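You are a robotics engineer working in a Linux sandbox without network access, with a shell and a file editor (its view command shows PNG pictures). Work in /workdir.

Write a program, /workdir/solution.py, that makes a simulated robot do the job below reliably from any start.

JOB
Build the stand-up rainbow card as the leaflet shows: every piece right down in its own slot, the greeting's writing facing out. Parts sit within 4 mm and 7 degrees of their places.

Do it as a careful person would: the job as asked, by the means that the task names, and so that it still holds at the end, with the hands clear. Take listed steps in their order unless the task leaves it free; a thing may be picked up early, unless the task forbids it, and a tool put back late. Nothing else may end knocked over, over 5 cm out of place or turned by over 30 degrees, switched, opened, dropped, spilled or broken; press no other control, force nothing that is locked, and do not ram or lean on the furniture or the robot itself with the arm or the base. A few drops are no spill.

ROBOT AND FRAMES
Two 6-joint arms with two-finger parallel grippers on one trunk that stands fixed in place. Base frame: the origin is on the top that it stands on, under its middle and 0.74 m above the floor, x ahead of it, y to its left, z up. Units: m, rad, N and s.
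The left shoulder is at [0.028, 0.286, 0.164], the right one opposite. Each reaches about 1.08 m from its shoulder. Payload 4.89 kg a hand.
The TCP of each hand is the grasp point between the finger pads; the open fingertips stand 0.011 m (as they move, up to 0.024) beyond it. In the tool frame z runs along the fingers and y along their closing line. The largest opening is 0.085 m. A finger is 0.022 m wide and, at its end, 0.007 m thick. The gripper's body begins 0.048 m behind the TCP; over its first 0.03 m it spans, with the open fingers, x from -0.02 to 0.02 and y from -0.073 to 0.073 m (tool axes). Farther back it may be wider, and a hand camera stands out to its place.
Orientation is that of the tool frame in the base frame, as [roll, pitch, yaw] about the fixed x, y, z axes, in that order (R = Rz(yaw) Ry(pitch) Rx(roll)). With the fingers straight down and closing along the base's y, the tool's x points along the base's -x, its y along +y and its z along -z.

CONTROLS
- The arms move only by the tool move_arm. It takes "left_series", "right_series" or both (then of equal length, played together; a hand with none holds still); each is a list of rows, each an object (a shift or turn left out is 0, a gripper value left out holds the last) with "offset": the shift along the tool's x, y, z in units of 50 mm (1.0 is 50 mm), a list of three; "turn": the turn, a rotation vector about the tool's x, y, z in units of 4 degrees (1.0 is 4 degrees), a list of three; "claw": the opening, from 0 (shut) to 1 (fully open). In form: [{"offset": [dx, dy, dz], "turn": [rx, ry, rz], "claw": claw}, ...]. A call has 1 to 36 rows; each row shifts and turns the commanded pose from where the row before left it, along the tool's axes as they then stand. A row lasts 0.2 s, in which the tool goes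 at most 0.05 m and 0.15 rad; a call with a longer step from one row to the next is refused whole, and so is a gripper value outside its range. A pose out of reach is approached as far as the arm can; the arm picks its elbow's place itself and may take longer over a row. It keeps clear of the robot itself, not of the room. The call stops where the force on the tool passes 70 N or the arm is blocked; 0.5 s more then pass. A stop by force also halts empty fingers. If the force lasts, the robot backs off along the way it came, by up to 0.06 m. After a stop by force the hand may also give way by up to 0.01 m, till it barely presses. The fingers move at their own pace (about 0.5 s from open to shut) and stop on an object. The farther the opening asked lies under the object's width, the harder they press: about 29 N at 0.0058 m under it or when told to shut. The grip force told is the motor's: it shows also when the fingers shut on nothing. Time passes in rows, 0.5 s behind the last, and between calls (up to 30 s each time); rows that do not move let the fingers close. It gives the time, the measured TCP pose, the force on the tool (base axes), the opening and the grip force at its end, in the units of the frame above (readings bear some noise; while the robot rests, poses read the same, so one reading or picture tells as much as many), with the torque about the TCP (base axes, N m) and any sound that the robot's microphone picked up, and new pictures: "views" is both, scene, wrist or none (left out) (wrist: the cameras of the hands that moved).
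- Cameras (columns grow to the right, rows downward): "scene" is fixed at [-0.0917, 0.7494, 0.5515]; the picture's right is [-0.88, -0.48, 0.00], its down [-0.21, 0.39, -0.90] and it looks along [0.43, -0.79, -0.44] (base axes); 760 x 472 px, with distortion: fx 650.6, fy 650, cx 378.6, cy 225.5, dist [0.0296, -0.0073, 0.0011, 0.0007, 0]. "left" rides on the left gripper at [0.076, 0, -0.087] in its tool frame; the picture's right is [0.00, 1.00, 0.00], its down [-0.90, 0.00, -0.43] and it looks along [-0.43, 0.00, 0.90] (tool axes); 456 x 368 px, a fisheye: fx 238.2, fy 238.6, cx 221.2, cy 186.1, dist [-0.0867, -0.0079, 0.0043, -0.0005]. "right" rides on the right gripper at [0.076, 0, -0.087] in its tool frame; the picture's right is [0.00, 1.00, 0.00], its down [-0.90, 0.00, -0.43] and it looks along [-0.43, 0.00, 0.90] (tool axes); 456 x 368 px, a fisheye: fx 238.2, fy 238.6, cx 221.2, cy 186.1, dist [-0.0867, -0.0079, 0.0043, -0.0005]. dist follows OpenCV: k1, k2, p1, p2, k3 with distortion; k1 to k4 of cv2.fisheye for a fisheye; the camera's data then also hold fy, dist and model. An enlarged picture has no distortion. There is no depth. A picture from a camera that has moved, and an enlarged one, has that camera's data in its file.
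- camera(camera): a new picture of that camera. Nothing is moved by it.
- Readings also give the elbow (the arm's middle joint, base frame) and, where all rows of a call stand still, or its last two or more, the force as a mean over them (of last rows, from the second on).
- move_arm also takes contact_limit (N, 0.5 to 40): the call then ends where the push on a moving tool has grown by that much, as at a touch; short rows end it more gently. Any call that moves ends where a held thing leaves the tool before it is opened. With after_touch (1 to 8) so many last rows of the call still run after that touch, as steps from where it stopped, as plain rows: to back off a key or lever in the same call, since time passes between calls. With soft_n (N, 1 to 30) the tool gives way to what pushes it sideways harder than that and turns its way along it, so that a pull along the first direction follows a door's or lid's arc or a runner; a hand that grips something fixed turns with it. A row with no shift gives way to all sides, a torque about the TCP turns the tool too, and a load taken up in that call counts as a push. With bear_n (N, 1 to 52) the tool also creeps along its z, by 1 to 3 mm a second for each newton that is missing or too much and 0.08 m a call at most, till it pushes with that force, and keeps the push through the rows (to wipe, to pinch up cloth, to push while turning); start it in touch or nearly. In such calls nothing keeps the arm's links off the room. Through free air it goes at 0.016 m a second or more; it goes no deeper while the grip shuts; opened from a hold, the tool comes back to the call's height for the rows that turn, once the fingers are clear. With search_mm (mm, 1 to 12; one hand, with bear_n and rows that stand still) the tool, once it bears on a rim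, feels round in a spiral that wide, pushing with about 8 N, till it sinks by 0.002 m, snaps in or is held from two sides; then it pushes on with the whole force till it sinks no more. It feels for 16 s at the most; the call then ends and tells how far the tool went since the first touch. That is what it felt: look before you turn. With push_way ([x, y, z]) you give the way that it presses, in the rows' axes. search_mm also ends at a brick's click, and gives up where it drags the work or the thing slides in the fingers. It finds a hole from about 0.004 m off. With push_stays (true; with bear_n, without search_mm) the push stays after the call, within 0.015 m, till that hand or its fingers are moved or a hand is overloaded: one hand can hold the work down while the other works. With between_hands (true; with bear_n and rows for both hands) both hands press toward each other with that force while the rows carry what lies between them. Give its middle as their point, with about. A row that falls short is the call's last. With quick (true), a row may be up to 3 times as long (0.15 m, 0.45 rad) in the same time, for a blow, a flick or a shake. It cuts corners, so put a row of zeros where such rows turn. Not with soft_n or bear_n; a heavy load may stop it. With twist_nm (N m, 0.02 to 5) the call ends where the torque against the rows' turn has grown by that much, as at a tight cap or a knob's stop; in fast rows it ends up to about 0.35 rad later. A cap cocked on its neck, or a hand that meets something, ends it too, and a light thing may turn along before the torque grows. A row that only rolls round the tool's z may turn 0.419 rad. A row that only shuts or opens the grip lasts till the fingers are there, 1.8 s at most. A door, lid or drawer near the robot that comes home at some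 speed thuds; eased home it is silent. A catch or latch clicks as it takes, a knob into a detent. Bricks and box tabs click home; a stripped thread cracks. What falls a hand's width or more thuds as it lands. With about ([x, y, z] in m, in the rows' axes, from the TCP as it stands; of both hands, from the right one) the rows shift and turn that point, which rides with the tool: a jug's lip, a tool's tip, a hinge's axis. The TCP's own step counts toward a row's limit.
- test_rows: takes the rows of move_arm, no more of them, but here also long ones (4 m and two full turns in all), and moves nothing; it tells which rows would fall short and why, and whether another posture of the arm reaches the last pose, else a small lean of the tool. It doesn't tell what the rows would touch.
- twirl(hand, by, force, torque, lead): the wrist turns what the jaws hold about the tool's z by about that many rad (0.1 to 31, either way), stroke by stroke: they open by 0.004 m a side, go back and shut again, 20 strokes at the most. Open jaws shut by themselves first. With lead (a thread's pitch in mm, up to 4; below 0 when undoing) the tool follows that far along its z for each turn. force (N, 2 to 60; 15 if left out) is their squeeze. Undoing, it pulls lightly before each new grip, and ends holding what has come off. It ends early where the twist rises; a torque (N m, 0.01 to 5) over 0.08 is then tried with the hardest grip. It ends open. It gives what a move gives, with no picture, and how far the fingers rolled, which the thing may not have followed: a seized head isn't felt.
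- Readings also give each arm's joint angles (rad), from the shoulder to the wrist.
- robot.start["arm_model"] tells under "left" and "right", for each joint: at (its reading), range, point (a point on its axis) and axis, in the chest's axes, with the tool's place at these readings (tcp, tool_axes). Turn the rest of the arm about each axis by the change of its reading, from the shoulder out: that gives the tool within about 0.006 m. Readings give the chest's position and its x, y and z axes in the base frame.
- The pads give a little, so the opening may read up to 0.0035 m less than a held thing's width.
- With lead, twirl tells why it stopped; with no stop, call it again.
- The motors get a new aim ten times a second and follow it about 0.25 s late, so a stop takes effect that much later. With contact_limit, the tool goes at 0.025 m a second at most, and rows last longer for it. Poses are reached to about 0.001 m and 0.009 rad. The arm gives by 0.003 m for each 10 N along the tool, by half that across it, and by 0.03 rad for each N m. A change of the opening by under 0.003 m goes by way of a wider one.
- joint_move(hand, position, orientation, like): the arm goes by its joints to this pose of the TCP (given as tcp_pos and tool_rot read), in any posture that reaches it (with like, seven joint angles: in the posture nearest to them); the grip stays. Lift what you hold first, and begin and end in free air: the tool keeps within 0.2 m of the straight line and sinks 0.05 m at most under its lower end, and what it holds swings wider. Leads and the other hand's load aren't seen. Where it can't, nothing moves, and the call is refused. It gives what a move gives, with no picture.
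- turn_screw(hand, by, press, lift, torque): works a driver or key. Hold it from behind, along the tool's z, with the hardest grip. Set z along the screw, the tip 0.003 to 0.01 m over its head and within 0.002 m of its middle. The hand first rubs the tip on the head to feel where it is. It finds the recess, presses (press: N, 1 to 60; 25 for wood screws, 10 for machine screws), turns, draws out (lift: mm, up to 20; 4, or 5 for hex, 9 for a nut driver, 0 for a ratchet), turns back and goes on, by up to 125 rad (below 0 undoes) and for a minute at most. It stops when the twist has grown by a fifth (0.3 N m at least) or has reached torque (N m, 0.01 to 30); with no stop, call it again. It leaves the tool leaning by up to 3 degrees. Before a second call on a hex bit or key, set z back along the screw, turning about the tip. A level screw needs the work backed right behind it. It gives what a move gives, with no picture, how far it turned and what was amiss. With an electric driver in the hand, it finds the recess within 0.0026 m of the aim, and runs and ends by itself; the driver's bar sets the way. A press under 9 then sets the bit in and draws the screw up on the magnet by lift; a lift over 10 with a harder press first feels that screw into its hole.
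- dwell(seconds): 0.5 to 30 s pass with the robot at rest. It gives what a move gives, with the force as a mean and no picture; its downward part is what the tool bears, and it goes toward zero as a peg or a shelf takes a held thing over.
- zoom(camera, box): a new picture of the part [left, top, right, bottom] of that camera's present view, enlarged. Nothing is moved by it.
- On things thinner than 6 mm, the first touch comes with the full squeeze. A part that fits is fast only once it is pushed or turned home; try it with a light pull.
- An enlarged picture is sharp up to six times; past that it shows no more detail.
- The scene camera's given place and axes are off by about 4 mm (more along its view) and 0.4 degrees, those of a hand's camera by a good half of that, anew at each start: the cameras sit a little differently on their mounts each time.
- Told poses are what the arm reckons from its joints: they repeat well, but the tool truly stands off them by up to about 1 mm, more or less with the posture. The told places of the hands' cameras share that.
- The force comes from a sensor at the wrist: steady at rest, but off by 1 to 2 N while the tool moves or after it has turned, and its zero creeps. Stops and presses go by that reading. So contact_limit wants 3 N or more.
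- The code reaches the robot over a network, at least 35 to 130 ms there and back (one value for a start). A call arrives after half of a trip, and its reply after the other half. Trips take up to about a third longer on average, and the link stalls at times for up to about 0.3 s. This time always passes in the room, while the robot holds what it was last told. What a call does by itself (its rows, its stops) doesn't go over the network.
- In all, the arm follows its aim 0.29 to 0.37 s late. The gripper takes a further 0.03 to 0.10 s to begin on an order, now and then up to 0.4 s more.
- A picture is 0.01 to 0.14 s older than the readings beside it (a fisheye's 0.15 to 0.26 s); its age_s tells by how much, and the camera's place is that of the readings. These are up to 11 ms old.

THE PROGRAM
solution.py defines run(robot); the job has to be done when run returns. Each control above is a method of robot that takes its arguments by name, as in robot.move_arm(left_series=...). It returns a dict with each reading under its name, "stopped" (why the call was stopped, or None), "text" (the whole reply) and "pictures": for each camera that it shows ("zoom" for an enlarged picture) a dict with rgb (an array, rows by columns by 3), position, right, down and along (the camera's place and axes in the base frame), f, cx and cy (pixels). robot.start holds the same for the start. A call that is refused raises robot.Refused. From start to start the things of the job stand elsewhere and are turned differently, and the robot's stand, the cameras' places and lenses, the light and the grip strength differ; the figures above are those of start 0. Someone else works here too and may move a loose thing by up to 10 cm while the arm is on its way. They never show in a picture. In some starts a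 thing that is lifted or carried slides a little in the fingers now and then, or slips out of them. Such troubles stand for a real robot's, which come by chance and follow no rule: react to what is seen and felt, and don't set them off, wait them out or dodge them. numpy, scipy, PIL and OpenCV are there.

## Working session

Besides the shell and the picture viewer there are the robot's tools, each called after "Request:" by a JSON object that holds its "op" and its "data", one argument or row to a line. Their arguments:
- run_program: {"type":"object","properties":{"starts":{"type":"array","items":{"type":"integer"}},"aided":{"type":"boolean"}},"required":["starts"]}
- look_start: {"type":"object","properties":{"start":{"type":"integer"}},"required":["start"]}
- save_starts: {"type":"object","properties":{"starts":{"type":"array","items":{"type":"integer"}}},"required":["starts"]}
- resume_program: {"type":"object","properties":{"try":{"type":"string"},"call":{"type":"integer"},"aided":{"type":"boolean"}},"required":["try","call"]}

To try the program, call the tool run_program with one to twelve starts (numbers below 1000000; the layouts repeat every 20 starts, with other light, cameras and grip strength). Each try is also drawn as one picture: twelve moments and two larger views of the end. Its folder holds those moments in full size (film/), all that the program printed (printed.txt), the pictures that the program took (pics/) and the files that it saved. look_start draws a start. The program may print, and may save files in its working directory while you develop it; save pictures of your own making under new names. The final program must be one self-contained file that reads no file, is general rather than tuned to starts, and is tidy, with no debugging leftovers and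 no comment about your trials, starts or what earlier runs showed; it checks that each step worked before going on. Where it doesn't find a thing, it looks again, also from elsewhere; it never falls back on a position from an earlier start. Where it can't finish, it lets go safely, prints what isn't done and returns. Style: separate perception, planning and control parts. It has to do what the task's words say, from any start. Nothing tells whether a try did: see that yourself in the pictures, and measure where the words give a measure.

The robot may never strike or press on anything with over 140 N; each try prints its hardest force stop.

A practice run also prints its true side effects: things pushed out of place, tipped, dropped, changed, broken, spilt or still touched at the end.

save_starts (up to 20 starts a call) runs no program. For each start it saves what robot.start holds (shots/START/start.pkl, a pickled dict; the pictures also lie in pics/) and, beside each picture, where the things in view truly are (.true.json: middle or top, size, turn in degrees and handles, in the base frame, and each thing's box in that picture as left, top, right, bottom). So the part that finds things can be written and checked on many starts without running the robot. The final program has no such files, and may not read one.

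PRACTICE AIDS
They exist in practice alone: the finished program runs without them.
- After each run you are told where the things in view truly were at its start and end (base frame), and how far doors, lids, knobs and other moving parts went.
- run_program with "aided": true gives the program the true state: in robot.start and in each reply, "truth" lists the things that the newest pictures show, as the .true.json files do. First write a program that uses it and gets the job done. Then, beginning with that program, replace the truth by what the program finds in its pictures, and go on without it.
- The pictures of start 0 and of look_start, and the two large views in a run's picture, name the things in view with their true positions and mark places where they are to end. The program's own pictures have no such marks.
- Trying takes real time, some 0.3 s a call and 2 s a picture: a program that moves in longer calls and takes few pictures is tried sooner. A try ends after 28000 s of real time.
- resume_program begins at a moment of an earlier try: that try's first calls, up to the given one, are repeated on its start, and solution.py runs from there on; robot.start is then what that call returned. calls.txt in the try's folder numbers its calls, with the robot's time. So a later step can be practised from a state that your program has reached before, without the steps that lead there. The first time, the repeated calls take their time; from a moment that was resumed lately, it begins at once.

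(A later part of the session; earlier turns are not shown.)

```bash
cd /workdir && wc -l src/*.py && cat mk.sh && cat src/a_kit.py
```

```text
  268 src/a_kit.py
  476 src/b_see.py
  394 src/c_plan.py
  126 src/d_control.py
  500 src/e_job.py
 1764 total
#!/bin/bash
# mk.sh [dev script]: build solution.py with logging ; mk.sh final: build the clean one
cat src/[a-e]_*.py > dev/core.py
if [ "$1" = final ]; then cp dev/core.py solution.py; else cat dev/core.py dev/wrap.py $1 > solution.py; fi
python3 -c "import solution"
"""Builds the stand-up rainbow card: fourteen flat pieces go from two racks into a slotted base.

The file has five parts: the kit's shapes, perception, planning, control and the job itself.
Poses are 4x4 matrices; lengths are metres, or millimetres where they are multiplied by MM.
"""
import contextlib
import itertools
from dataclasses import dataclass

import cv2
import numpy as np
from scipy import ndimage
from scipy.optimize import least_squares
from scipy.spatial import cKDTree
from scipy.spatial.distance import cdist
from scipy.spatial.transform import Rotation

MM = 0.001
DEG = np.pi / 180
HANDS = ("left", "right")
OTHER = {"left": "right", "right": "left"}


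class Trouble(Exception):
    """A step did not work."""


def pose(shift=(0, 0, 0), turn=(0, 0, 0)):
    result = np.eye(4)
    result[:3, :3] = cv2.Rodrigues(np.array(turn, float))[0]
    result[:3, 3] = shift
    return result


def twist(frame):
    """The shift and the rotation vector of a pose, as six numbers."""
    return np.r_[frame[:3, 3], Rotation.from_matrix(frame[:3, :3]).as_rotvec()]


def inv(frame):
    return np.linalg.inv(frame)


def apply(frame, points):
    return np.asarray(points) @ frame[:3, :3].T + frame[:3, 3]


def raised(frame, height):
    return pose((0, 0, height)) @ frame


def backed_off(tool, distance):
    return tool @ pose((0, 0, -distance))


def turned_about(point, turn):
    return pose(point, turn) @ pose(-np.asarray(point))


def wrapped(angle):
    return (angle + np.pi) % (2 * np.pi) - np.pi


def unit(vectors):
    return vectors / (np.linalg.norm(vectors, axis=-1, keepdims=True) + 1e-12)


# ======================================================================================
# The kit
#
# A board's frame lies in the middle of its top face, x along the slots and y to the back.
# A piece's frame lies in the middle of its lower edge and has the axes of its board.
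# ======================================================================================

BOARD_HEIGHT = 19 * MM
SLOT_DEPTH = 15 * MM
SLOT_EXCESS = 2.8 * MM
THICKNESS = 3 * MM
HALF_TURN = pose(turn=(0, 0, np.pi))


@dataclass(eq=False)
class Board:
    name: str
    size: np.ndarray
    slot_width: float
    colour: np.ndarray
    tint: np.ndarray
    slots: list
    pose: np.ndarray = None

    def faces(self, frame):
        """The corners of the top and of the underside when the board has this pose."""
        corners = self.size / 2 * np.array([(1, 1), (-1, 1), (-1, -1), (1, -1)])
        return [apply(frame, np.insert(corners, 2, z, axis=1)) for z in (0, -BOARD_HEIGHT)]


@dataclass(eq=False)
class Slot:
    board: Board
    x: float
    y: float
    length: float

    def seat(self, board_pose=None):
        """The pose of a piece that is right down in this slot."""
        return (self.board.pose if board_pose is None else board_pose) @ pose((self.x, self.y, -SLOT_DEPTH))


class Piece:
    """A flat piece, which stands in `slot`, or lies with the pose `loose`, or is held or lost.

    `pinches` are places for the fingertips on its faces: x, z and the hand's lean.
    `necks` are places to take it by its edges when it lies flat: x, z, the turn and the width.
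    """

    def __init__(self, name, colour, half_outline, pinches, necks, home, goal):
        half = np.array(half_outline, float) * MM
        self.name = name
        self.colour = np.array(colour, float)
        self.outline = np.vstack([half, half[::-1] * (-1, 1)])
        self.half_width, self.height = half.max(axis=0)
        self.half_foot = half[half[:, 1] == 0, 0].max()
        self.pinches = np.array(pinches, float) * (MM, MM, DEG)
        self.necks = np.reshape(necks, (-1, 4)) * (MM, MM, DEG, MM)
        self.home, self.goal = self._cut_slot(*home), self._cut_slot(*goal)
        self.slot, self.loose, self.last_known = self.home, None, None
        self.points = self._cover(4 * MM)

    @property
    def pose(self):
        return self.slot.seat() if self.slot else self.loose

    def lose(self, last_known):
        self.slot, self.loose, self.last_known = None, None, last_known

    def found(self, frame):
        """Notes where a lost piece is; its two faces look alike, so it counts as turned the least."""
        frame = max(frame, frame @ HALF_TURN, key=lambda each: np.sum(each[:3, :3] * self.last_known[:3, :3]))
        self.slot, self.loose = None, frame
        for slot, tolerance in ((self.home, 4 * MM), (self.goal, 8 * MM)):
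            if np.abs(apply(inv(slot.seat()) @ frame, self.points) - self.points).max() < tolerance:
                self.slot = slot

    def _cut_slot(self, board, x, y):
        board.slots.append(Slot(board, x * MM, y * MM, 2 * self.half_foot + SLOT_EXCESS))
        return board.slots[-1]

    def _cover(self, spacing):
        contour = self.outline.astype(np.float32)
        grid = itertools.product(np.arange(-self.half_width, self.half_width, 2 * spacing),
                                 np.arange(0, self.height, 2 * spacing))
        inner = [(x, 0, z) for x, z in grid if cv2.pointPolygonTest(contour, (x, z), True) > THICKNESS]
        rim, normals = self.rim(spacing)
        return np.vstack([rim - normals * THICKNESS / 2] + inner)

    def rim(self, spacing):
        """Points along the outline in the piece's frame, and their outward normals."""
        ring = np.vstack([self.outline, self.outline[:1]])
        way = np.r_[0, np.cumsum(np.linalg.norm(np.diff(ring, axis=0), axis=1))]

        def at(stations):
            x, z = (np.interp(stations, way, column) for column in ring.T)
            return np.c_[x, np.zeros_like(x), z]

        stations = np.arange(spacing / 2, way[-1] - spacing / 4, spacing)
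        along = unit(at(stations + 1e-5) - at(stations))
        return at(stations), np.cross((0, 1, 0), along)

    def silhouette(self, eye, spacing):
        """Points, tangents and outward directions of the edges that bound the piece for this eye."""
        points, normals = self.rim(spacing)
        rim_shown = np.sum((eye - points) * normals, axis=1) > 0
        edges = []
        for side in (-1, 1):
            face = np.array([0, side, 0])
            keep = rim_shown != (eye @ face > THICKNESS / 2)
            edges.append(np.array([points + face * THICKNESS / 2, np.cross(normals, face), normals + face])[:, keep])
        return np.hstack(edges)

    def faces(self, frame):
        """The outlines of the front and the back when the piece has this pose."""
        return [apply(frame, np.insert(self.outline, 1, y, axis=1))
                for y in (-THICKNESS / 2, THICKNESS / 2)]


def arc(x, z, across, up, first, last):
    angles = np.linspace(first, last, int(abs(last - first) / 5) + 2) * DEG
    return list(zip(x + across * np.cos(angles), z + up * np.sin(angles)))


def fan(x, z, reach, leans=(0, 15, -15, 25, -25)):
    """Pinches that point at (x, z) from several sides and end `reach` short of it."""
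    return [(x + reach * np.sin(lean * DEG), z + reach * np.cos(lean * DEG), lean) for lean in leans]


class Kit:
    """The three boards, and the pieces in the order of the leaflet's steps."""

    def __init__(self):
        def board(name, size, slot_width, colour, tint):
            return Board(name, np.array(size) * MM, slot_width * MM, np.array(colour, float), np.float32(tint), [])

        wood = 4.2, (200, 165, 120), (1, 0, -1)
        base = board("card base", (210, 145), 5.2, (130, 160, 95), (-0.5, 1, -0.5))
        wide = board("wide rack", (210, 235), *wood)
        narrow = board("narrow rack", (170, 235), *wood)
        foot = [(0, 0), (9, 0), (9, 15), (3, 15)]
        stick = [(0, z, 0, 6) for z in (82, 60, 35)] + [(0, 7, 0, 18)]

        def cloud(name, side):
            shape = ([(0, 0), (17, 0)] + arc(18, 28, 12, 12, -95, 92)
                     + arc(0, 33, 18, 18, 23, 90))
            pinches = fan(0, 30, 0, (0, 15, -15, 24, -24, 31, -31))
            pinches += [(8, 29, 21), (-8, 29, -21), (19, 24, 4), (-19, 24, -4)]
            necks = [(0, 3, 0, 34), (0, 28, 0, 60), (0, 25.5, 90, 51)]
            return Piece(f"{name} cloud", (225, 220, 215), shape, pinches, necks,
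                         (narrow, 47 * side, -32.8), (base, 69 * side, -49))

        def arch(rank, name, colour):
            outer, inner = 32 + 12 * rank, 20 + 12 * rank
            shape = (arc(0, 27, inner, inner, 90, 0) + [(inner, 0), (outer, 0)]
                     + arc(0, 27, outer, outer, 0, 90))
            legs = [(side * (outer - inset), z, side * lean) for side in (1, -1)
                    for inset, z, lean in ((6, 38, 33), (8, 42, 40), (10, 46, 50))]
            necks = [(x, z, lean + 90, 13) for x, z, lean in fan(0, 27, outer - 6, (0, 45, -45))]
            necks += [(outer - 6, 14, 0, 12), (6 - outer, 14, 0, 12)]
            return Piece(f"{name} arch", colour, shape, fan(0, 27, outer - 17) + legs, necks,
                         (wide, 0, -102 + 34 * rank), (base, 0, -35 + 13 * rank))

        def balloon(name, colour, height, home, x):
            shape = foot + arc(0, height - 17.5, 15, 17.5, -78.5, 90)
            pinches = fan(0, height - 17.5, -4) + [(4, height - 21.5, 3), (-4, height - 21.5, -3)]
            return Piece(f"{name} balloon", colour, shape, pinches, stick + [(0, height - 17.5, 0, 30)],
                         (narrow, *home), (base, x, 45))

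        rays = [(r * np.cos(a * DEG), 133 + r * np.sin(a * DEG))
                for a, r in zip(range(-75, 91, 15), itertools.cycle((17, 24)))]
        banner = [(0, 0), (30, 0), (30, 16), (44, 16), (44, 39), (0, 39)]
        sky = [(0, 0), (85, 0), (85, 16), (100, 16)] + arc(84, 156, 16, 16, 0, 90) + [(0, 172)]
        self.base = base
        self.boards = [base, wide, narrow]
        self.banner = Piece("greeting banner", (225, 212, 190), banner, fan(0, 22, 0),
                            [(0, 3, 0, 60), (43, 27.5, 90, 23), (-43, 27.5, 90, 23)],
                            (narrow, 0, -85), (base, 0, -63))
        self.pieces = [
            self.banner,
            cloud("left", -1),
            cloud("right", 1),
            arch(0, "purple", (115, 65, 145)),
            arch(1, "blue", (55, 100, 170)),
            arch(2, "green", (75, 140, 65)),
            arch(3, "yellow", (220, 175, 45)),
            arch(4, "orange", (215, 110, 40)),
            arch(5, "red", (185, 45, 45)),
            Piece("sun", (225, 170, 35), foot + [(3, 113)] + rays, fan(0, 133, -2), stick,
                  (narrow, -40, 84.2), (base, -68, 45)),
            balloon("purple", (145, 90, 175), 163, (40, 84.2), -8),
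            balloon("teal", (45, 145, 135), 157, (42, 24.2), 50),
            balloon("pink", (215, 90, 140), 133, (-42, 24.2), 83),
            Piece("sky panel", (150, 180, 205), sky, fan(21, 152, 0) + fan(-34, 152, 0), [],
                  (wide, 0, 102), (base, 0, 60)),
        ]

    def standing(self):
        return [piece for piece in self.pieces if piece.slot and piece.slot.board.pose is not None]
```

```bash
cd /workdir && cat src/c_plan.py
```

```text
# ======================================================================================
# Planning
# ======================================================================================

FINGERS_DOWN = pose(turn=(np.pi, 0, 0))
PICK_GAP = 12 * MM
RELEASE_GAP = 7 * MM
RELEASE_SWING = 18 * MM
LIFT_OUT = SLOT_DEPTH + 10 * MM
LOOSE_PLAY = 14 * MM
LOOSE_APPROACH = 35 * MM
MEETING_POINT = (0.36, 0, 0.40)


def looking_down(position, yaw=np.pi):
    return pose(position, (0, 0, yaw)) @ FINGERS_DOWN


def line(start, end, step=45 * MM):
    """Poses from just after the start to the end, each within one row of the one before."""
    change = twist(inv(start) @ end)
    count = int(max(np.linalg.norm(change[:3]) / step, np.linalg.norm(change[3:]) / (3 * step))) + 1
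    return [start @ pose(change[:3] * k / count, change[3:] * k / count) for k in range(1, count + 1)]


def ending_at(path, goal):
    return path and path + line(path[-1], goal)


def chain(start, end, radius, count):
    """A row of spheres (x, y, z, radius)."""
    return np.c_[np.linspace(start, end, count), np.full(count, radius)]


def prism_clearance(prisms, spheres):
    """The least distance between any of the prisms and any of the spheres, in the prisms' frame."""
    if not len(spheres):
        return np.inf
    x, y, z, radius = spheres.T[:, :, None]
    x0, x1, z0, z1, y0, y1 = prisms.T
    slope = (y1 - y0) / (z1 - z0)
    side = (np.abs(y) - y0 - slope * (np.clip(z, z0, z1) - z0)) / np.hypot(1, slope)
    beyond = np.array([np.maximum(x0 - x, x - x1), side, np.maximum(z0 - z, z - z1)])
    distance = np.linalg.norm(np.maximum(beyond, 0), axis=0) + np.minimum(beyond.max(axis=0), 0)
    return (distance - radius).min()


def sphere_clearance(first, second):
    return (cdist(first[:, :3], second[:, :3]) - first[:, 3:] - second[:, 3]).min()


def seen_from(frame, spheres):
    return np.c_[apply(inv(frame), spheres[:, :3]), spheres[:, 3]]


def hand_outline(tool, gap):
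    """Points along the hand's edges, as spheres without size."""
    x0, x1, z0, z1, y0, y1 = gripper_prisms(gap).T
    points = np.vstack([np.c_[x, side * (y0 + share * (y1 - y0)), z0 + share * (z1 - z0)]
                        for x in (x0, x1) for side in (-1, 0, 1) for share in (0, 1)])
    return np.c_[apply(tool, points), np.zeros(len(points))]


@dataclass
class Posture:
    """An arm at one tool pose: its last joint's angle, and its links as spheres."""
    roll: float
    upper: np.ndarray
    lower: np.ndarray
    hand: np.ndarray

    def spheres(self):
        """The parts that move."""
        return np.vstack([self.upper[5:], self.lower, self.hand])


class Kinematics:
    """One arm in its usual posture: elbow up, shoulder toward the robot's middle."""

    def __init__(self, model, chest):
        points, axes = np.array(model["point"]) + chest, np.array(model["axis"])

        def length(first, second):
            return np.linalg.norm(np.cross(points[second] - points[first], axes[1]))

        self.origin = points[0]
        self.side = np.sign(self.origin[1])
        self.offset = abs((points[5] - points[0]) @ axes[1])
        self.upper_arm, self.forearm, self.wrist = length(1, 3), length(3, 4), length(5, 6)
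        self.tool_length = np.linalg.norm(model["tcp"] + chest - points[6])
        self.bend_range = model["range"][3]
        self.roll_limit = model["range"][6][1] - 0.08
        self.column = chain(self.origin - (0, 0, 0.13), self.origin, 0.066, 4)

    def posture(self, tool):
        """None if the pose is out of reach."""
        up, along, tcp = np.array([0, 0, 1.0]), tool[:3, 2], tool[:3, 3]
        centre = tcp - self.tool_length * along
        x, y, _ = centre - self.origin
        if np.hypot(x, y) < self.offset + 0.03:
            return None
        heading = np.arctan2(y, x) + self.side * np.arcsin(self.offset / np.hypot(x, y))
        ahead = np.array([np.cos(heading), np.sin(heading), 0])
        inward = self.side * np.cross(ahead, up)
        forward = self.side * np.cross(inward, along)
        if np.linalg.norm(forward) < 0.25:
            return None
        forward = unit(forward)
        knee = centre - self.wrist * forward
        end = knee - self.offset * inward
        span = np.linalg.norm(end - self.origin)
        a, b = self.upper_arm, self.forearm
        bend = np.arccos(np.clip((span ** 2 - a ** 2 - b ** 2) / (2 * a * b), -1, 1))
        if not self.bend_range[0] + 0.92 < bend < self.bend_range[1] - 0.03:
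            return None
        rise = (np.arctan2((end - self.origin) @ up, (end - self.origin) @ ahead)
                + np.arctan2(b * np.sin(bend), a + b * np.cos(bend)))
        elbow = self.origin + a * (np.cos(rise) * ahead + np.sin(rise) * up)
        upper = [self.column,
                 chain(self.origin + 0.04 * inward, self.origin + 0.16 * inward, 0.062, 4),
                 chain(self.origin + 0.138 * inward, elbow + 0.138 * inward, 0.052, 12),
                 chain(elbow + 0.02 * inward, elbow + 0.15 * inward, 0.062, 4)]
        lower = [chain(elbow, end, 0.044, 12),
                 chain(end - 0.02 * inward, knee, 0.044, 5),
                 chain(knee - 0.02 * forward, centre, 0.044, 4),
                 chain(centre - 0.02 * along, centre + 0.08 * along, 0.044, 4)]
        hand = np.c_[apply(tool, [(0, 0, 0), (0, 0, -0.08), (0.07, 0, -0.1)]), (0.03, 0.07, 0.035)]
        roll = np.arctan2(np.cross(-forward, tool[:3, 0]) @ along, -forward @ tool[:3, 0])
        return Posture(roll, np.vstack(upper), np.vstack(lower), hand)

    def sweep(self, start, end):
        """Poses on an arc about the shoulder, turning the way that the wrist can; None if none."""
        def polar(tool):
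            x, y, z = tool[:3, 3] - self.origin
            lean = np.cross((0, 0, -1), tool[:3, 2])
            lean = unit(lean) * np.arctan2(np.linalg.norm(lean), -tool[2, 2])
            upright = pose(turn=-lean) @ tool
            bearing = self.side * (wrapped(self.side * np.arctan2(y, x) - 0.5) + 0.5)
            return np.r_[np.hypot(x, y), bearing, z, np.arctan2(upright[1, 0], upright[0, 0]), lean]

        def tool_at(radius, bearing, z, yaw, *lean):
            position = self.origin + (radius * np.cos(bearing), radius * np.sin(bearing), z)
            return pose(position, lean) @ looking_down((0, 0, 0), yaw)

        first, last = polar(start), polar(end)
        short_turn = wrapped(last[3] - first[3])
        for turn in (short_turn, short_turn - np.copysign(2 * np.pi, short_turn)):
            last[3] = first[3] + turn
            change = last - first
            way = np.linalg.norm(change[:3] * (1, max(first[0], last[0]), 1))
            count = int(max(way / 0.045, (abs(turn) + np.linalg.norm(change[4:])) / 0.14)) + 1
            path = [tool_at(*values) for values in np.linspace(first, last, count + 1)]
            postures = [self.posture(tool) for tool in path[1:]]
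            if all(postures) and np.abs(np.unwrap([p.roll for p in postures])).max() < self.roll_limit:
                return path[1:]
        return None

    def parking(self, heading, height):
        """A pose out of the way, with the arm turned outward by this angle."""
        turn = pose(self.origin * (1, 1, 0), (0, 0, self.side * heading))
        return turn @ looking_down((0.36, -self.side * self.offset, height))


class Surroundings:
    """What an arm has to keep clear of: boards, standing pieces, the leaflet and the trunk."""

    def __init__(self, kit, arms, ignored=None):
        self.arms = arms
        self.trunk = np.vstack([chain((-0.1, 0, 0.085), (0.035, 0, 0.085), 0.035, 6),
                                chain((-0.01, 0, 0.02), (-0.01, 0, 0.05), 0.05, 2),
                                chain((-0.01, 0, 0.1), (-0.19, 0, 0.9), 0.022, 30)])
        things, self.top = [], BOARD_HEIGHT
        for piece in kit.standing():
            if piece is not ignored:
                sway = THICKNESS / 2 + 0.008 * piece.points[:, 2]
                things.append(np.c_[apply(piece.slot.seat(), piece.points), sway])
                self.top = max(self.top, things[-1][:, 2].max())
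        for board in kit.boards:
            steps = [np.linspace(-half, half, 12) for half in board.size / 2 - 0.008]
            grid = [(x, y, -BOARD_HEIGHT / 2) for x, y in itertools.product(*steps)]
            things.append(np.c_[apply(board.pose, grid), np.full(len(grid), BOARD_HEIGHT / 2)])
        self.things = np.vstack(things)
        self.tree = cKDTree(self.things[:, :3])
        self.leaflet_foot = np.mean([board.pose[0, 3] + board.size[1] / 2 + 0.045
                                     for board in kit.boards if board is not kit.base])

    def _room_clearance(self, spheres):
        """To the table, and to the leaflet, which leans back from behind the racks."""
        x, _, z, radius = spheres.T
        slope = (self.leaflet_foot - x) * np.cos(27 * DEG) + z * np.sin(27 * DEG)
        return (np.minimum(np.maximum(slope, z - 0.27), z) - radius).min()

    def clearance(self, hand, tool, gap, load=None):
        """The room to spare at this tool pose; `load` is a held piece with its pose on the tool."""
        posture = self.arms[hand].posture(tool)
        if posture is None or abs(posture.roll) > self.arms[hand].roll_limit:
            return -np.inf
        robot = np.vstack([self.trunk, self.arms[OTHER[hand]].column])
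        bulky = np.vstack([robot, posture.upper]) + (0, 0, 0, 6 * MM)
        links = np.vstack([posture.upper[4:], posture.lower])
        near = np.vstack([self.things[self.tree.query_ball_point(apply(tool, (0, 0, -0.06)), 0.14)], bulky])
        spare = [prism_clearance(gripper_prisms(gap), seen_from(tool, near)),
                 sphere_clearance(links, robot) - 10 * MM,
                 sphere_clearance(posture.lower[-12:], posture.upper) - 3 * MM,
                 (self.tree.query(links[:, :3])[0] - links[:, 3]).min() - 8 * MM,
                 self._room_clearance(np.vstack([links, hand_outline(tool, gap)]))]
        if load:
            piece, hold = load
            body = np.c_[apply(tool @ hold, piece.points), np.full(len(piece.points), 4 * MM)]
            spare += [self.tree.query(body[:, :3])[0].min() - 7 * MM,
                      sphere_clearance(body, bulky), self._room_clearance(body)]
        return min(spare)

    def headroom(self, hand, tool, gap):
        """The least room to spare on the way straight down to this tool pose."""
        return min(self.clearance(hand, raised(tool, lift), gap) for lift in (0, 0.012, 0.025, 0.045, 0.07))

    def release_height(self, hand, tool):
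        """How far above this pose the fingers, which spring wide as they let go, miss the neighbours."""
        return next((lift for lift in (0, 3 * MM, 6 * MM)
                     if self.clearance(hand, raised(tool, lift), RELEASE_SWING) > -MM), 0)

    def is_free(self, hand, path, gap, load=None, margin=0.0):
        return all(self.clearance(hand, tool, gap, load) > margin for tool in path)

    def viewpoint(self, hand, point, offset, roll):
        """A free pose, fingers down and wrist at this angle, with the point near that tool offset."""
        for shift in (0, 0.03, -0.03, 0.06, 0.09, 0.12):
            spot = looking_down(point + (shift, 0, offset[2]))
            posture = self.arms[hand].posture(spot)
            if posture:
                spot = spot @ pose(turn=(0, 0, roll - posture.roll)) @ pose((-offset[0], -offset[1], 0))
                if self.is_free(hand, [spot, raised(spot, 0.06)], PICK_GAP, margin=10 * MM):
                    return spot
        return None

    def openness(self, points):
        """For each point, the level distance to the nearest thing, the robot or the leaflet."""
        solid = np.vstack([self.things, self.trunk[:8]] + [arm.column + (0, 0, 0, 0.06) for arm in self.arms.values()])
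        around = (cdist(points[:, :2], solid[:, :2]) - solid[:, 3]).min(axis=1)
        return np.minimum(around, self.leaflet_foot - points[:, 0])

    def table_spots(self, hand, tool, gap, load):
        """Poses, turned like this one, that hold the load just over the table; the most open first."""
        body = apply(tool @ load[1], load[0].points)
        low, high = self.things[:, :2].min(axis=0), self.things[:, :2].max(axis=0)
        places = itertools.product(np.linspace(0.1, high[0], 12), np.linspace(low[1], high[1], 20))
        shifts = [np.r_[place - body[:, :2].mean(axis=0), 25 * MM - body[:, 2].min()] for place in places]
        for shift in sorted(shifts, key=lambda shift: -self.openness(body[::6] + shift).min())[:30]:
            spot = pose(shift) @ tool
            if self.is_free(hand, line(raised(spot, 0.15), spot), gap, load):
                yield spot

    def routes(self, hand, start, goal, gap, load=None):
        """Free paths up from the start and across to above the goal, the highest first."""
        def height_for(tool, level):
            lowest = hand_outline(tool, gap)[:, 2].min()
            if load:
                lowest = min(lowest, apply(tool @ load[1], load[0].points)[:, 2].min())
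            return max(level - lowest, 0.0)

        levels = np.arange(self.top + 0.03, 0.04, -0.035)
        lifts = [sorted({height_for(tool, level) for level in levels}) for tool in (start, goal)]
        for leaving, arriving in sorted(itertools.product(*lifts), key=sum, reverse=True):
            up, over = raised(start, leaving), raised(goal, arriving)
            if not (self.arms[hand].posture(up) and self.arms[hand].posture(over)):
                continue
            across = self.arms[hand].sweep(up, over)
            if across and self.is_free(hand, across, gap, load, 4 * MM):
                yield line(start, up) + across

    def route(self, *task, choice=0):
        return next(itertools.islice(self.routes(*task), choice, None), None)

    def arm_clearance(self, hand, path, other_path):
        """The least distance between the two arms, over all poses of both paths."""
        first, second = ([posture.spheres() for posture in map(self.arms[side].posture, poses) if posture]
                         for side, poses in ((hand, path), (OTHER[hand], other_path)))
        return sphere_clearance(np.vstack(first), np.vstack(second)) if first and second else np.inf

    def parking_spots(self, hand, other_path, spare):
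        """Poses at which this hand's arm is that far from the other one's path."""
        spots = [self.arms[hand].parking(heading * DEG, height)
                 for heading in (10, 40, 75, -15, 110, 170) for height in (0.42, 0.62)]
        return [spot for spot in spots if self.arm_clearance(hand, [spot], other_path) > spare]


@dataclass(eq=False)
class Grip:
    """A way to hold a piece: a hand, the tool's pose in the piece's frame and the width held."""
    hand: str
    on_piece: np.ndarray
    width: float = THICKNESS


def face_grips(pinches):
    return [Grip(hand, pose((x, 0, z), (0, lean, 0)) @ looking_down((0, 0, FINGERTIP), yaw))
            for hand, (x, z, lean), yaw in itertools.product(HANDS, pinches, (0, np.pi))]


def loose_grips(piece):
    """Further grips for a fallen piece: on its faces all round the rim, and on its edges."""
    points, normals = piece.rim(max(piece.height / 4, 15 * MM))
    tips = points - 14 * MM * normals
    grips = face_grips(np.c_[tips[:, 0], tips[:, 2], np.arctan2(normals[:, 0], normals[:, 2])])
    for hand, (x, z, turn, width), side in itertools.product(HANDS, piece.necks, (90, -90)):
        underside = pose((x, 0, z), (0, turn, 0)) @ pose(turn=(side * DEG, 0, 0)) @ pose((0, 0, -THICKNESS / 2))
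        for yaw, lean in itertools.product((90, -90), (0, 20, -20)):
            tip = underside @ looking_down((0, 0, 0), yaw * DEG) @ pose(turn=(0, lean * DEG, 0))
            grips.append(Grip(hand, tip @ pose((11 * MM * np.sign(lean), 0, -fingertip(width))), width))
    return grips


def awkwardness(tool, spare):
    """Grows with the hand's lean and the lack of room; infinite if the hand doesn't fit."""
    if spare <= 0:
        return np.inf
    return (np.arccos(np.clip(-tool[2, 2], -1, 1)) / (21 * DEG)) ** 2 + max(0.0, 1.5 - spare / (2.5 * MM))


def taking_cost(piece, grip, room):
    tool = piece.pose @ grip.on_piece
    if piece.slot:
        return awkwardness(tool, room.headroom(grip.hand, tool, PICK_GAP))
    if tool[2, 2] > -0.3:
        return np.inf
    gap = grip.width + LOOSE_PLAY
    spare = [room.clearance(grip.hand, backed_off(tool, distance * MM), gap) for distance in (4, 18)]
    return awkwardness(tool, min(*spare, room.headroom(grip.hand, backed_off(tool, LOOSE_APPROACH), gap)))


def placing_cost(piece, grip, room):
    tool = piece.goal.seat() @ grip.on_piece
    off_centre = abs(apply(grip.on_piece, (0, 0, FINGERTIP))[0]) / piece.half_width
    return awkwardness(tool, room.headroom(grip.hand, tool, RELEASE_GAP)) + 2 * off_centre


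def cheapest_first(options, cost):
    costs = [cost(option) for option in options]
    return [options[k] for k in np.argsort(costs, kind="stable") if np.isfinite(costs[k])]


def placing_grips(piece, room):
    return cheapest_first(face_grips(piece.pinches), lambda grip: placing_cost(piece, grip, room))


def direct_grips(piece, room, last_hand):
    """The grips that fit both where the piece is and at its goal, best first."""
    near_hand = "left" if piece.pose[1, 3] > piece.goal.seat()[1, 3] else "right"
    return cheapest_first(placing_grips(piece, room),
                          lambda grip: taking_cost(piece, grip, room) + placing_cost(piece, grip, room)
                          + (grip.hand != near_hand) + 0.5 * (grip.hand != last_hand))


def meeting_pose(*grips):
    """A piece's pose in front of the robot at which each of its two hands leans to its own side."""
    left, right = (grip.on_piece for grip in sorted(grips, key=lambda grip: grip.hand))
    across = unit(backed_off(left, 0.15)[:3, 3] - backed_off(right, 0.15)[:3, 3])
    ahead = unit(np.cross(left[:3, 2] + right[:3, 2], across))
    middle = np.eye(4)
    middle[:3] = np.c_[ahead, across, np.cross(ahead, across), (left[:3, 3] + right[:3, 3]) / 2]
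    return pose(MEETING_POINT) @ inv(middle)


def receiving_grips(giving, candidates, room):
    """Those of the grips with which the other hand can take the piece over, best first."""
    def cost(grip):
        hand = seen_from(giving.on_piece, hand_outline(grip.on_piece, grip.width + 2 * LOOSE_PLAY))
        other = seen_from(grip.on_piece, hand_outline(giving.on_piece, giving.width + LOOSE_PLAY))
        spare = min(prism_clearance(gripper_prisms(giving.width + LOOSE_PLAY), hand),
                    prism_clearance(gripper_prisms(grip.width + 2 * LOOSE_PLAY), other))
        if spare < 4 * MM:
            return np.inf
        meeting = meeting_pose(giving, grip)
        tools = {each.hand: meeting @ each.on_piece for each in (giving, grip)}
        if not all(room.is_free(hand, [tool], PICK_GAP) for hand, tool in tools.items()):
            return np.inf
        wrists = sphere_clearance(*(room.arms[hand].posture(tool).lower for hand, tool in tools.items()))
        return 10 * MM / min(spare, 20 * MM) + 0.1 / min(wrists, 0.15) if wrists > 0.05 else np.inf

    return cheapest_first([grip for grip in candidates if grip.hand != giving.hand], cost)


def relay_grips(piece, room):
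    """The grips that can take a piece; first those from which the other hand can best take it over."""
    def cost(grip):
        return taking_cost(piece, grip, room)

    candidates = face_grips(piece.pinches) + ([] if piece.slot else loose_grips(piece))
    placing = placing_grips(piece, room)
    return cheapest_first(cheapest_first(candidates, cost)[:24],
                          lambda grip: cost(grip) + 3 / (0.2 + len(receiving_grips(grip, placing, room))))
```

```bash
cd /workdir && cat src/d_control.py
```

```text
# ======================================================================================
# Control
# ======================================================================================

FULL_GAP = 85 * MM
MAX_ROWS = 36
PLAY = np.repeat((1.2 * MM, 0.007), 3)


def rows_along(start, path):
    rows = []
    for before, after in zip([start] + path, path):
        change = twist(inv(before) @ after)
        rows.append({"offset": (change[:3] / (50 * MM)).tolist(), "turn": (change[3:] / (4 * DEG)).tolist()})
    return rows


class Arm:
    """One hand with its camera.

    `aim` follows the pose that the robot was last told and `tool` is the measured one.
    `piece` is what the fingers hold and `hold` its pose in the tool's frame.
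    """

    def __init__(self, robot, hand):
        self.robot, self.hand = robot, hand
        self.mount, self.white = NOMINAL_MOUNT, np.ones(3)
        self.lens = robot.start["pictures"][hand]
        self.piece, self.hold = None, None
        self._read(robot.start)
        self.aim = self.tool

    @property
    def load(self):
        return self.piece and (self.piece, self.hold)

    def _call(self, control, **arguments):
        try:
            return getattr(self.robot, control)(**arguments)
        except self.robot.Refused as refusal:
            raise Trouble(f"the robot refused {control}: {refusal}") from refusal

    def _read(self, reply):
        turn = Rotation.from_euler("xyz", reply[f"{self.hand}_tool_rot"]).as_rotvec()
        self.tool = pose(reply[f"{self.hand}_tcp_pos"], turn)
        self.force = np.array(reply.get(f"{self.hand}_mean force", reply[f"{self.hand}_force"]))
        self.gap = reply[f"{self.hand}_finger_gap"]
        self.stopped = reply["stopped"]

    def _play(self, rows, **options):
        self._read(self._call("move_arm", **{f"{self.hand}_series": rows}, **options))

    def follow(self, path, gap=None, limit=None, rest=2):
        """Moves through these poses, one a row. False if the robot stopped or fell short."""
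        path = list(path) + [path[-1]] * rest
        options = {"contact_limit": limit} if limit else {}
        for first in range(0, len(path), MAX_ROWS):
            part = path[first:first + MAX_ROWS]
            rows = rows_along(self.aim, part)
            if gap is not None and first == 0:
                rows[0]["claw"] = gap / FULL_GAP
            self._play(rows, **options)
            misses = [twist(inv(tool) @ self.tool) for tool in [self.aim] + part]
            arrived = not self.stopped and np.all(np.abs(misses[-1]) < 6 * PLAY)
            row = len(part) if arrived else np.argmin(np.linalg.norm(misses / PLAY, axis=1))
            excess = misses[row] - np.clip(misses[row], -PLAY, PLAY)
            self.aim = ([self.aim] + part)[row] @ pose(excess[:3], excess[3:])
            if self.piece and self.gap < THICKNESS / 2:
                self.piece.lose(self.tool @ self.hold)
                self.piece = None
                raise Trouble("it slipped out of the fingers")
            if not arrived:
                return False
        return True

    def glide(self, goal, step=45 * MM, **options):
        return self.follow(line(self.aim, goal, step), **options)

    def aim_for(self, goal):
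        """The aim that takes the measured pose to this goal."""
        return goal @ inv(self.tool) @ self.aim

    def set_gap(self, gap):
        self._play([{"claw": gap / FULL_GAP}, {}, {}])

    def grasp(self, width, bearing=None):
        """Shuts the fingers on something of this width, bearing with that force on what is under them."""
        opening = self.gap
        if bearing:
            self._play([{}] * 5 + [{"claw": 0}, {}, {}], bear_n=bearing)
            self.aim = self.tool
        else:
            self.set_gap(0)
        if not 0.8 * width - MM < self.gap < 1.2 * width + 3 * MM:
            self.set_gap(opening)
            raise Trouble("the fingers did not close on it")

    def release(self, gap=RELEASE_GAP):
        self.piece = None
        self.set_gap(gap)

    def objection(self, path):
        """Why the robot can't follow this path; empty if it can. Its end is tested most closely."""
        head, tail = path[:-MAX_ROWS // 3], path[-MAX_ROWS // 3:]
        stride = len(head) // (MAX_ROWS - len(tail)) + 1
        rows = rows_along(self.aim, head[::-stride][::-1] + tail)
        text = self._call("test_rows", **{f"{self.hand}_series": rows})["text"]
        return text if "fall short" in text else ""

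    def _view(self, picture):
        return View(picture, self.tool @ self.mount, self.white, self.tool, self.gap, self.load)

    def look_wide(self):
        return self._view(self._call("camera", camera=self.hand)["pictures"][self.hand])

    def look_at(self, points, margin=0.06):
        """An enlarged, undistorted picture of these points and that angle around them."""
        lens = self._view(self.lens)
        pixels = lens.project(np.reshape(points, (-1, 3)))
        reach = np.array([0.75, 0.68]) * lens.focal
        low = np.clip(pixels.min(axis=0) - margin * lens.focal, lens.centre - reach, lens.centre + reach - 80)
        high = np.clip(pixels.max(axis=0) + margin * lens.focal, low + 80, lens.centre + reach)
        box = [int(round(value)) for value in (*low, *high)]
        return self._view(self._call("zoom", camera=self.hand, box=box)["pictures"]["zoom"])
```

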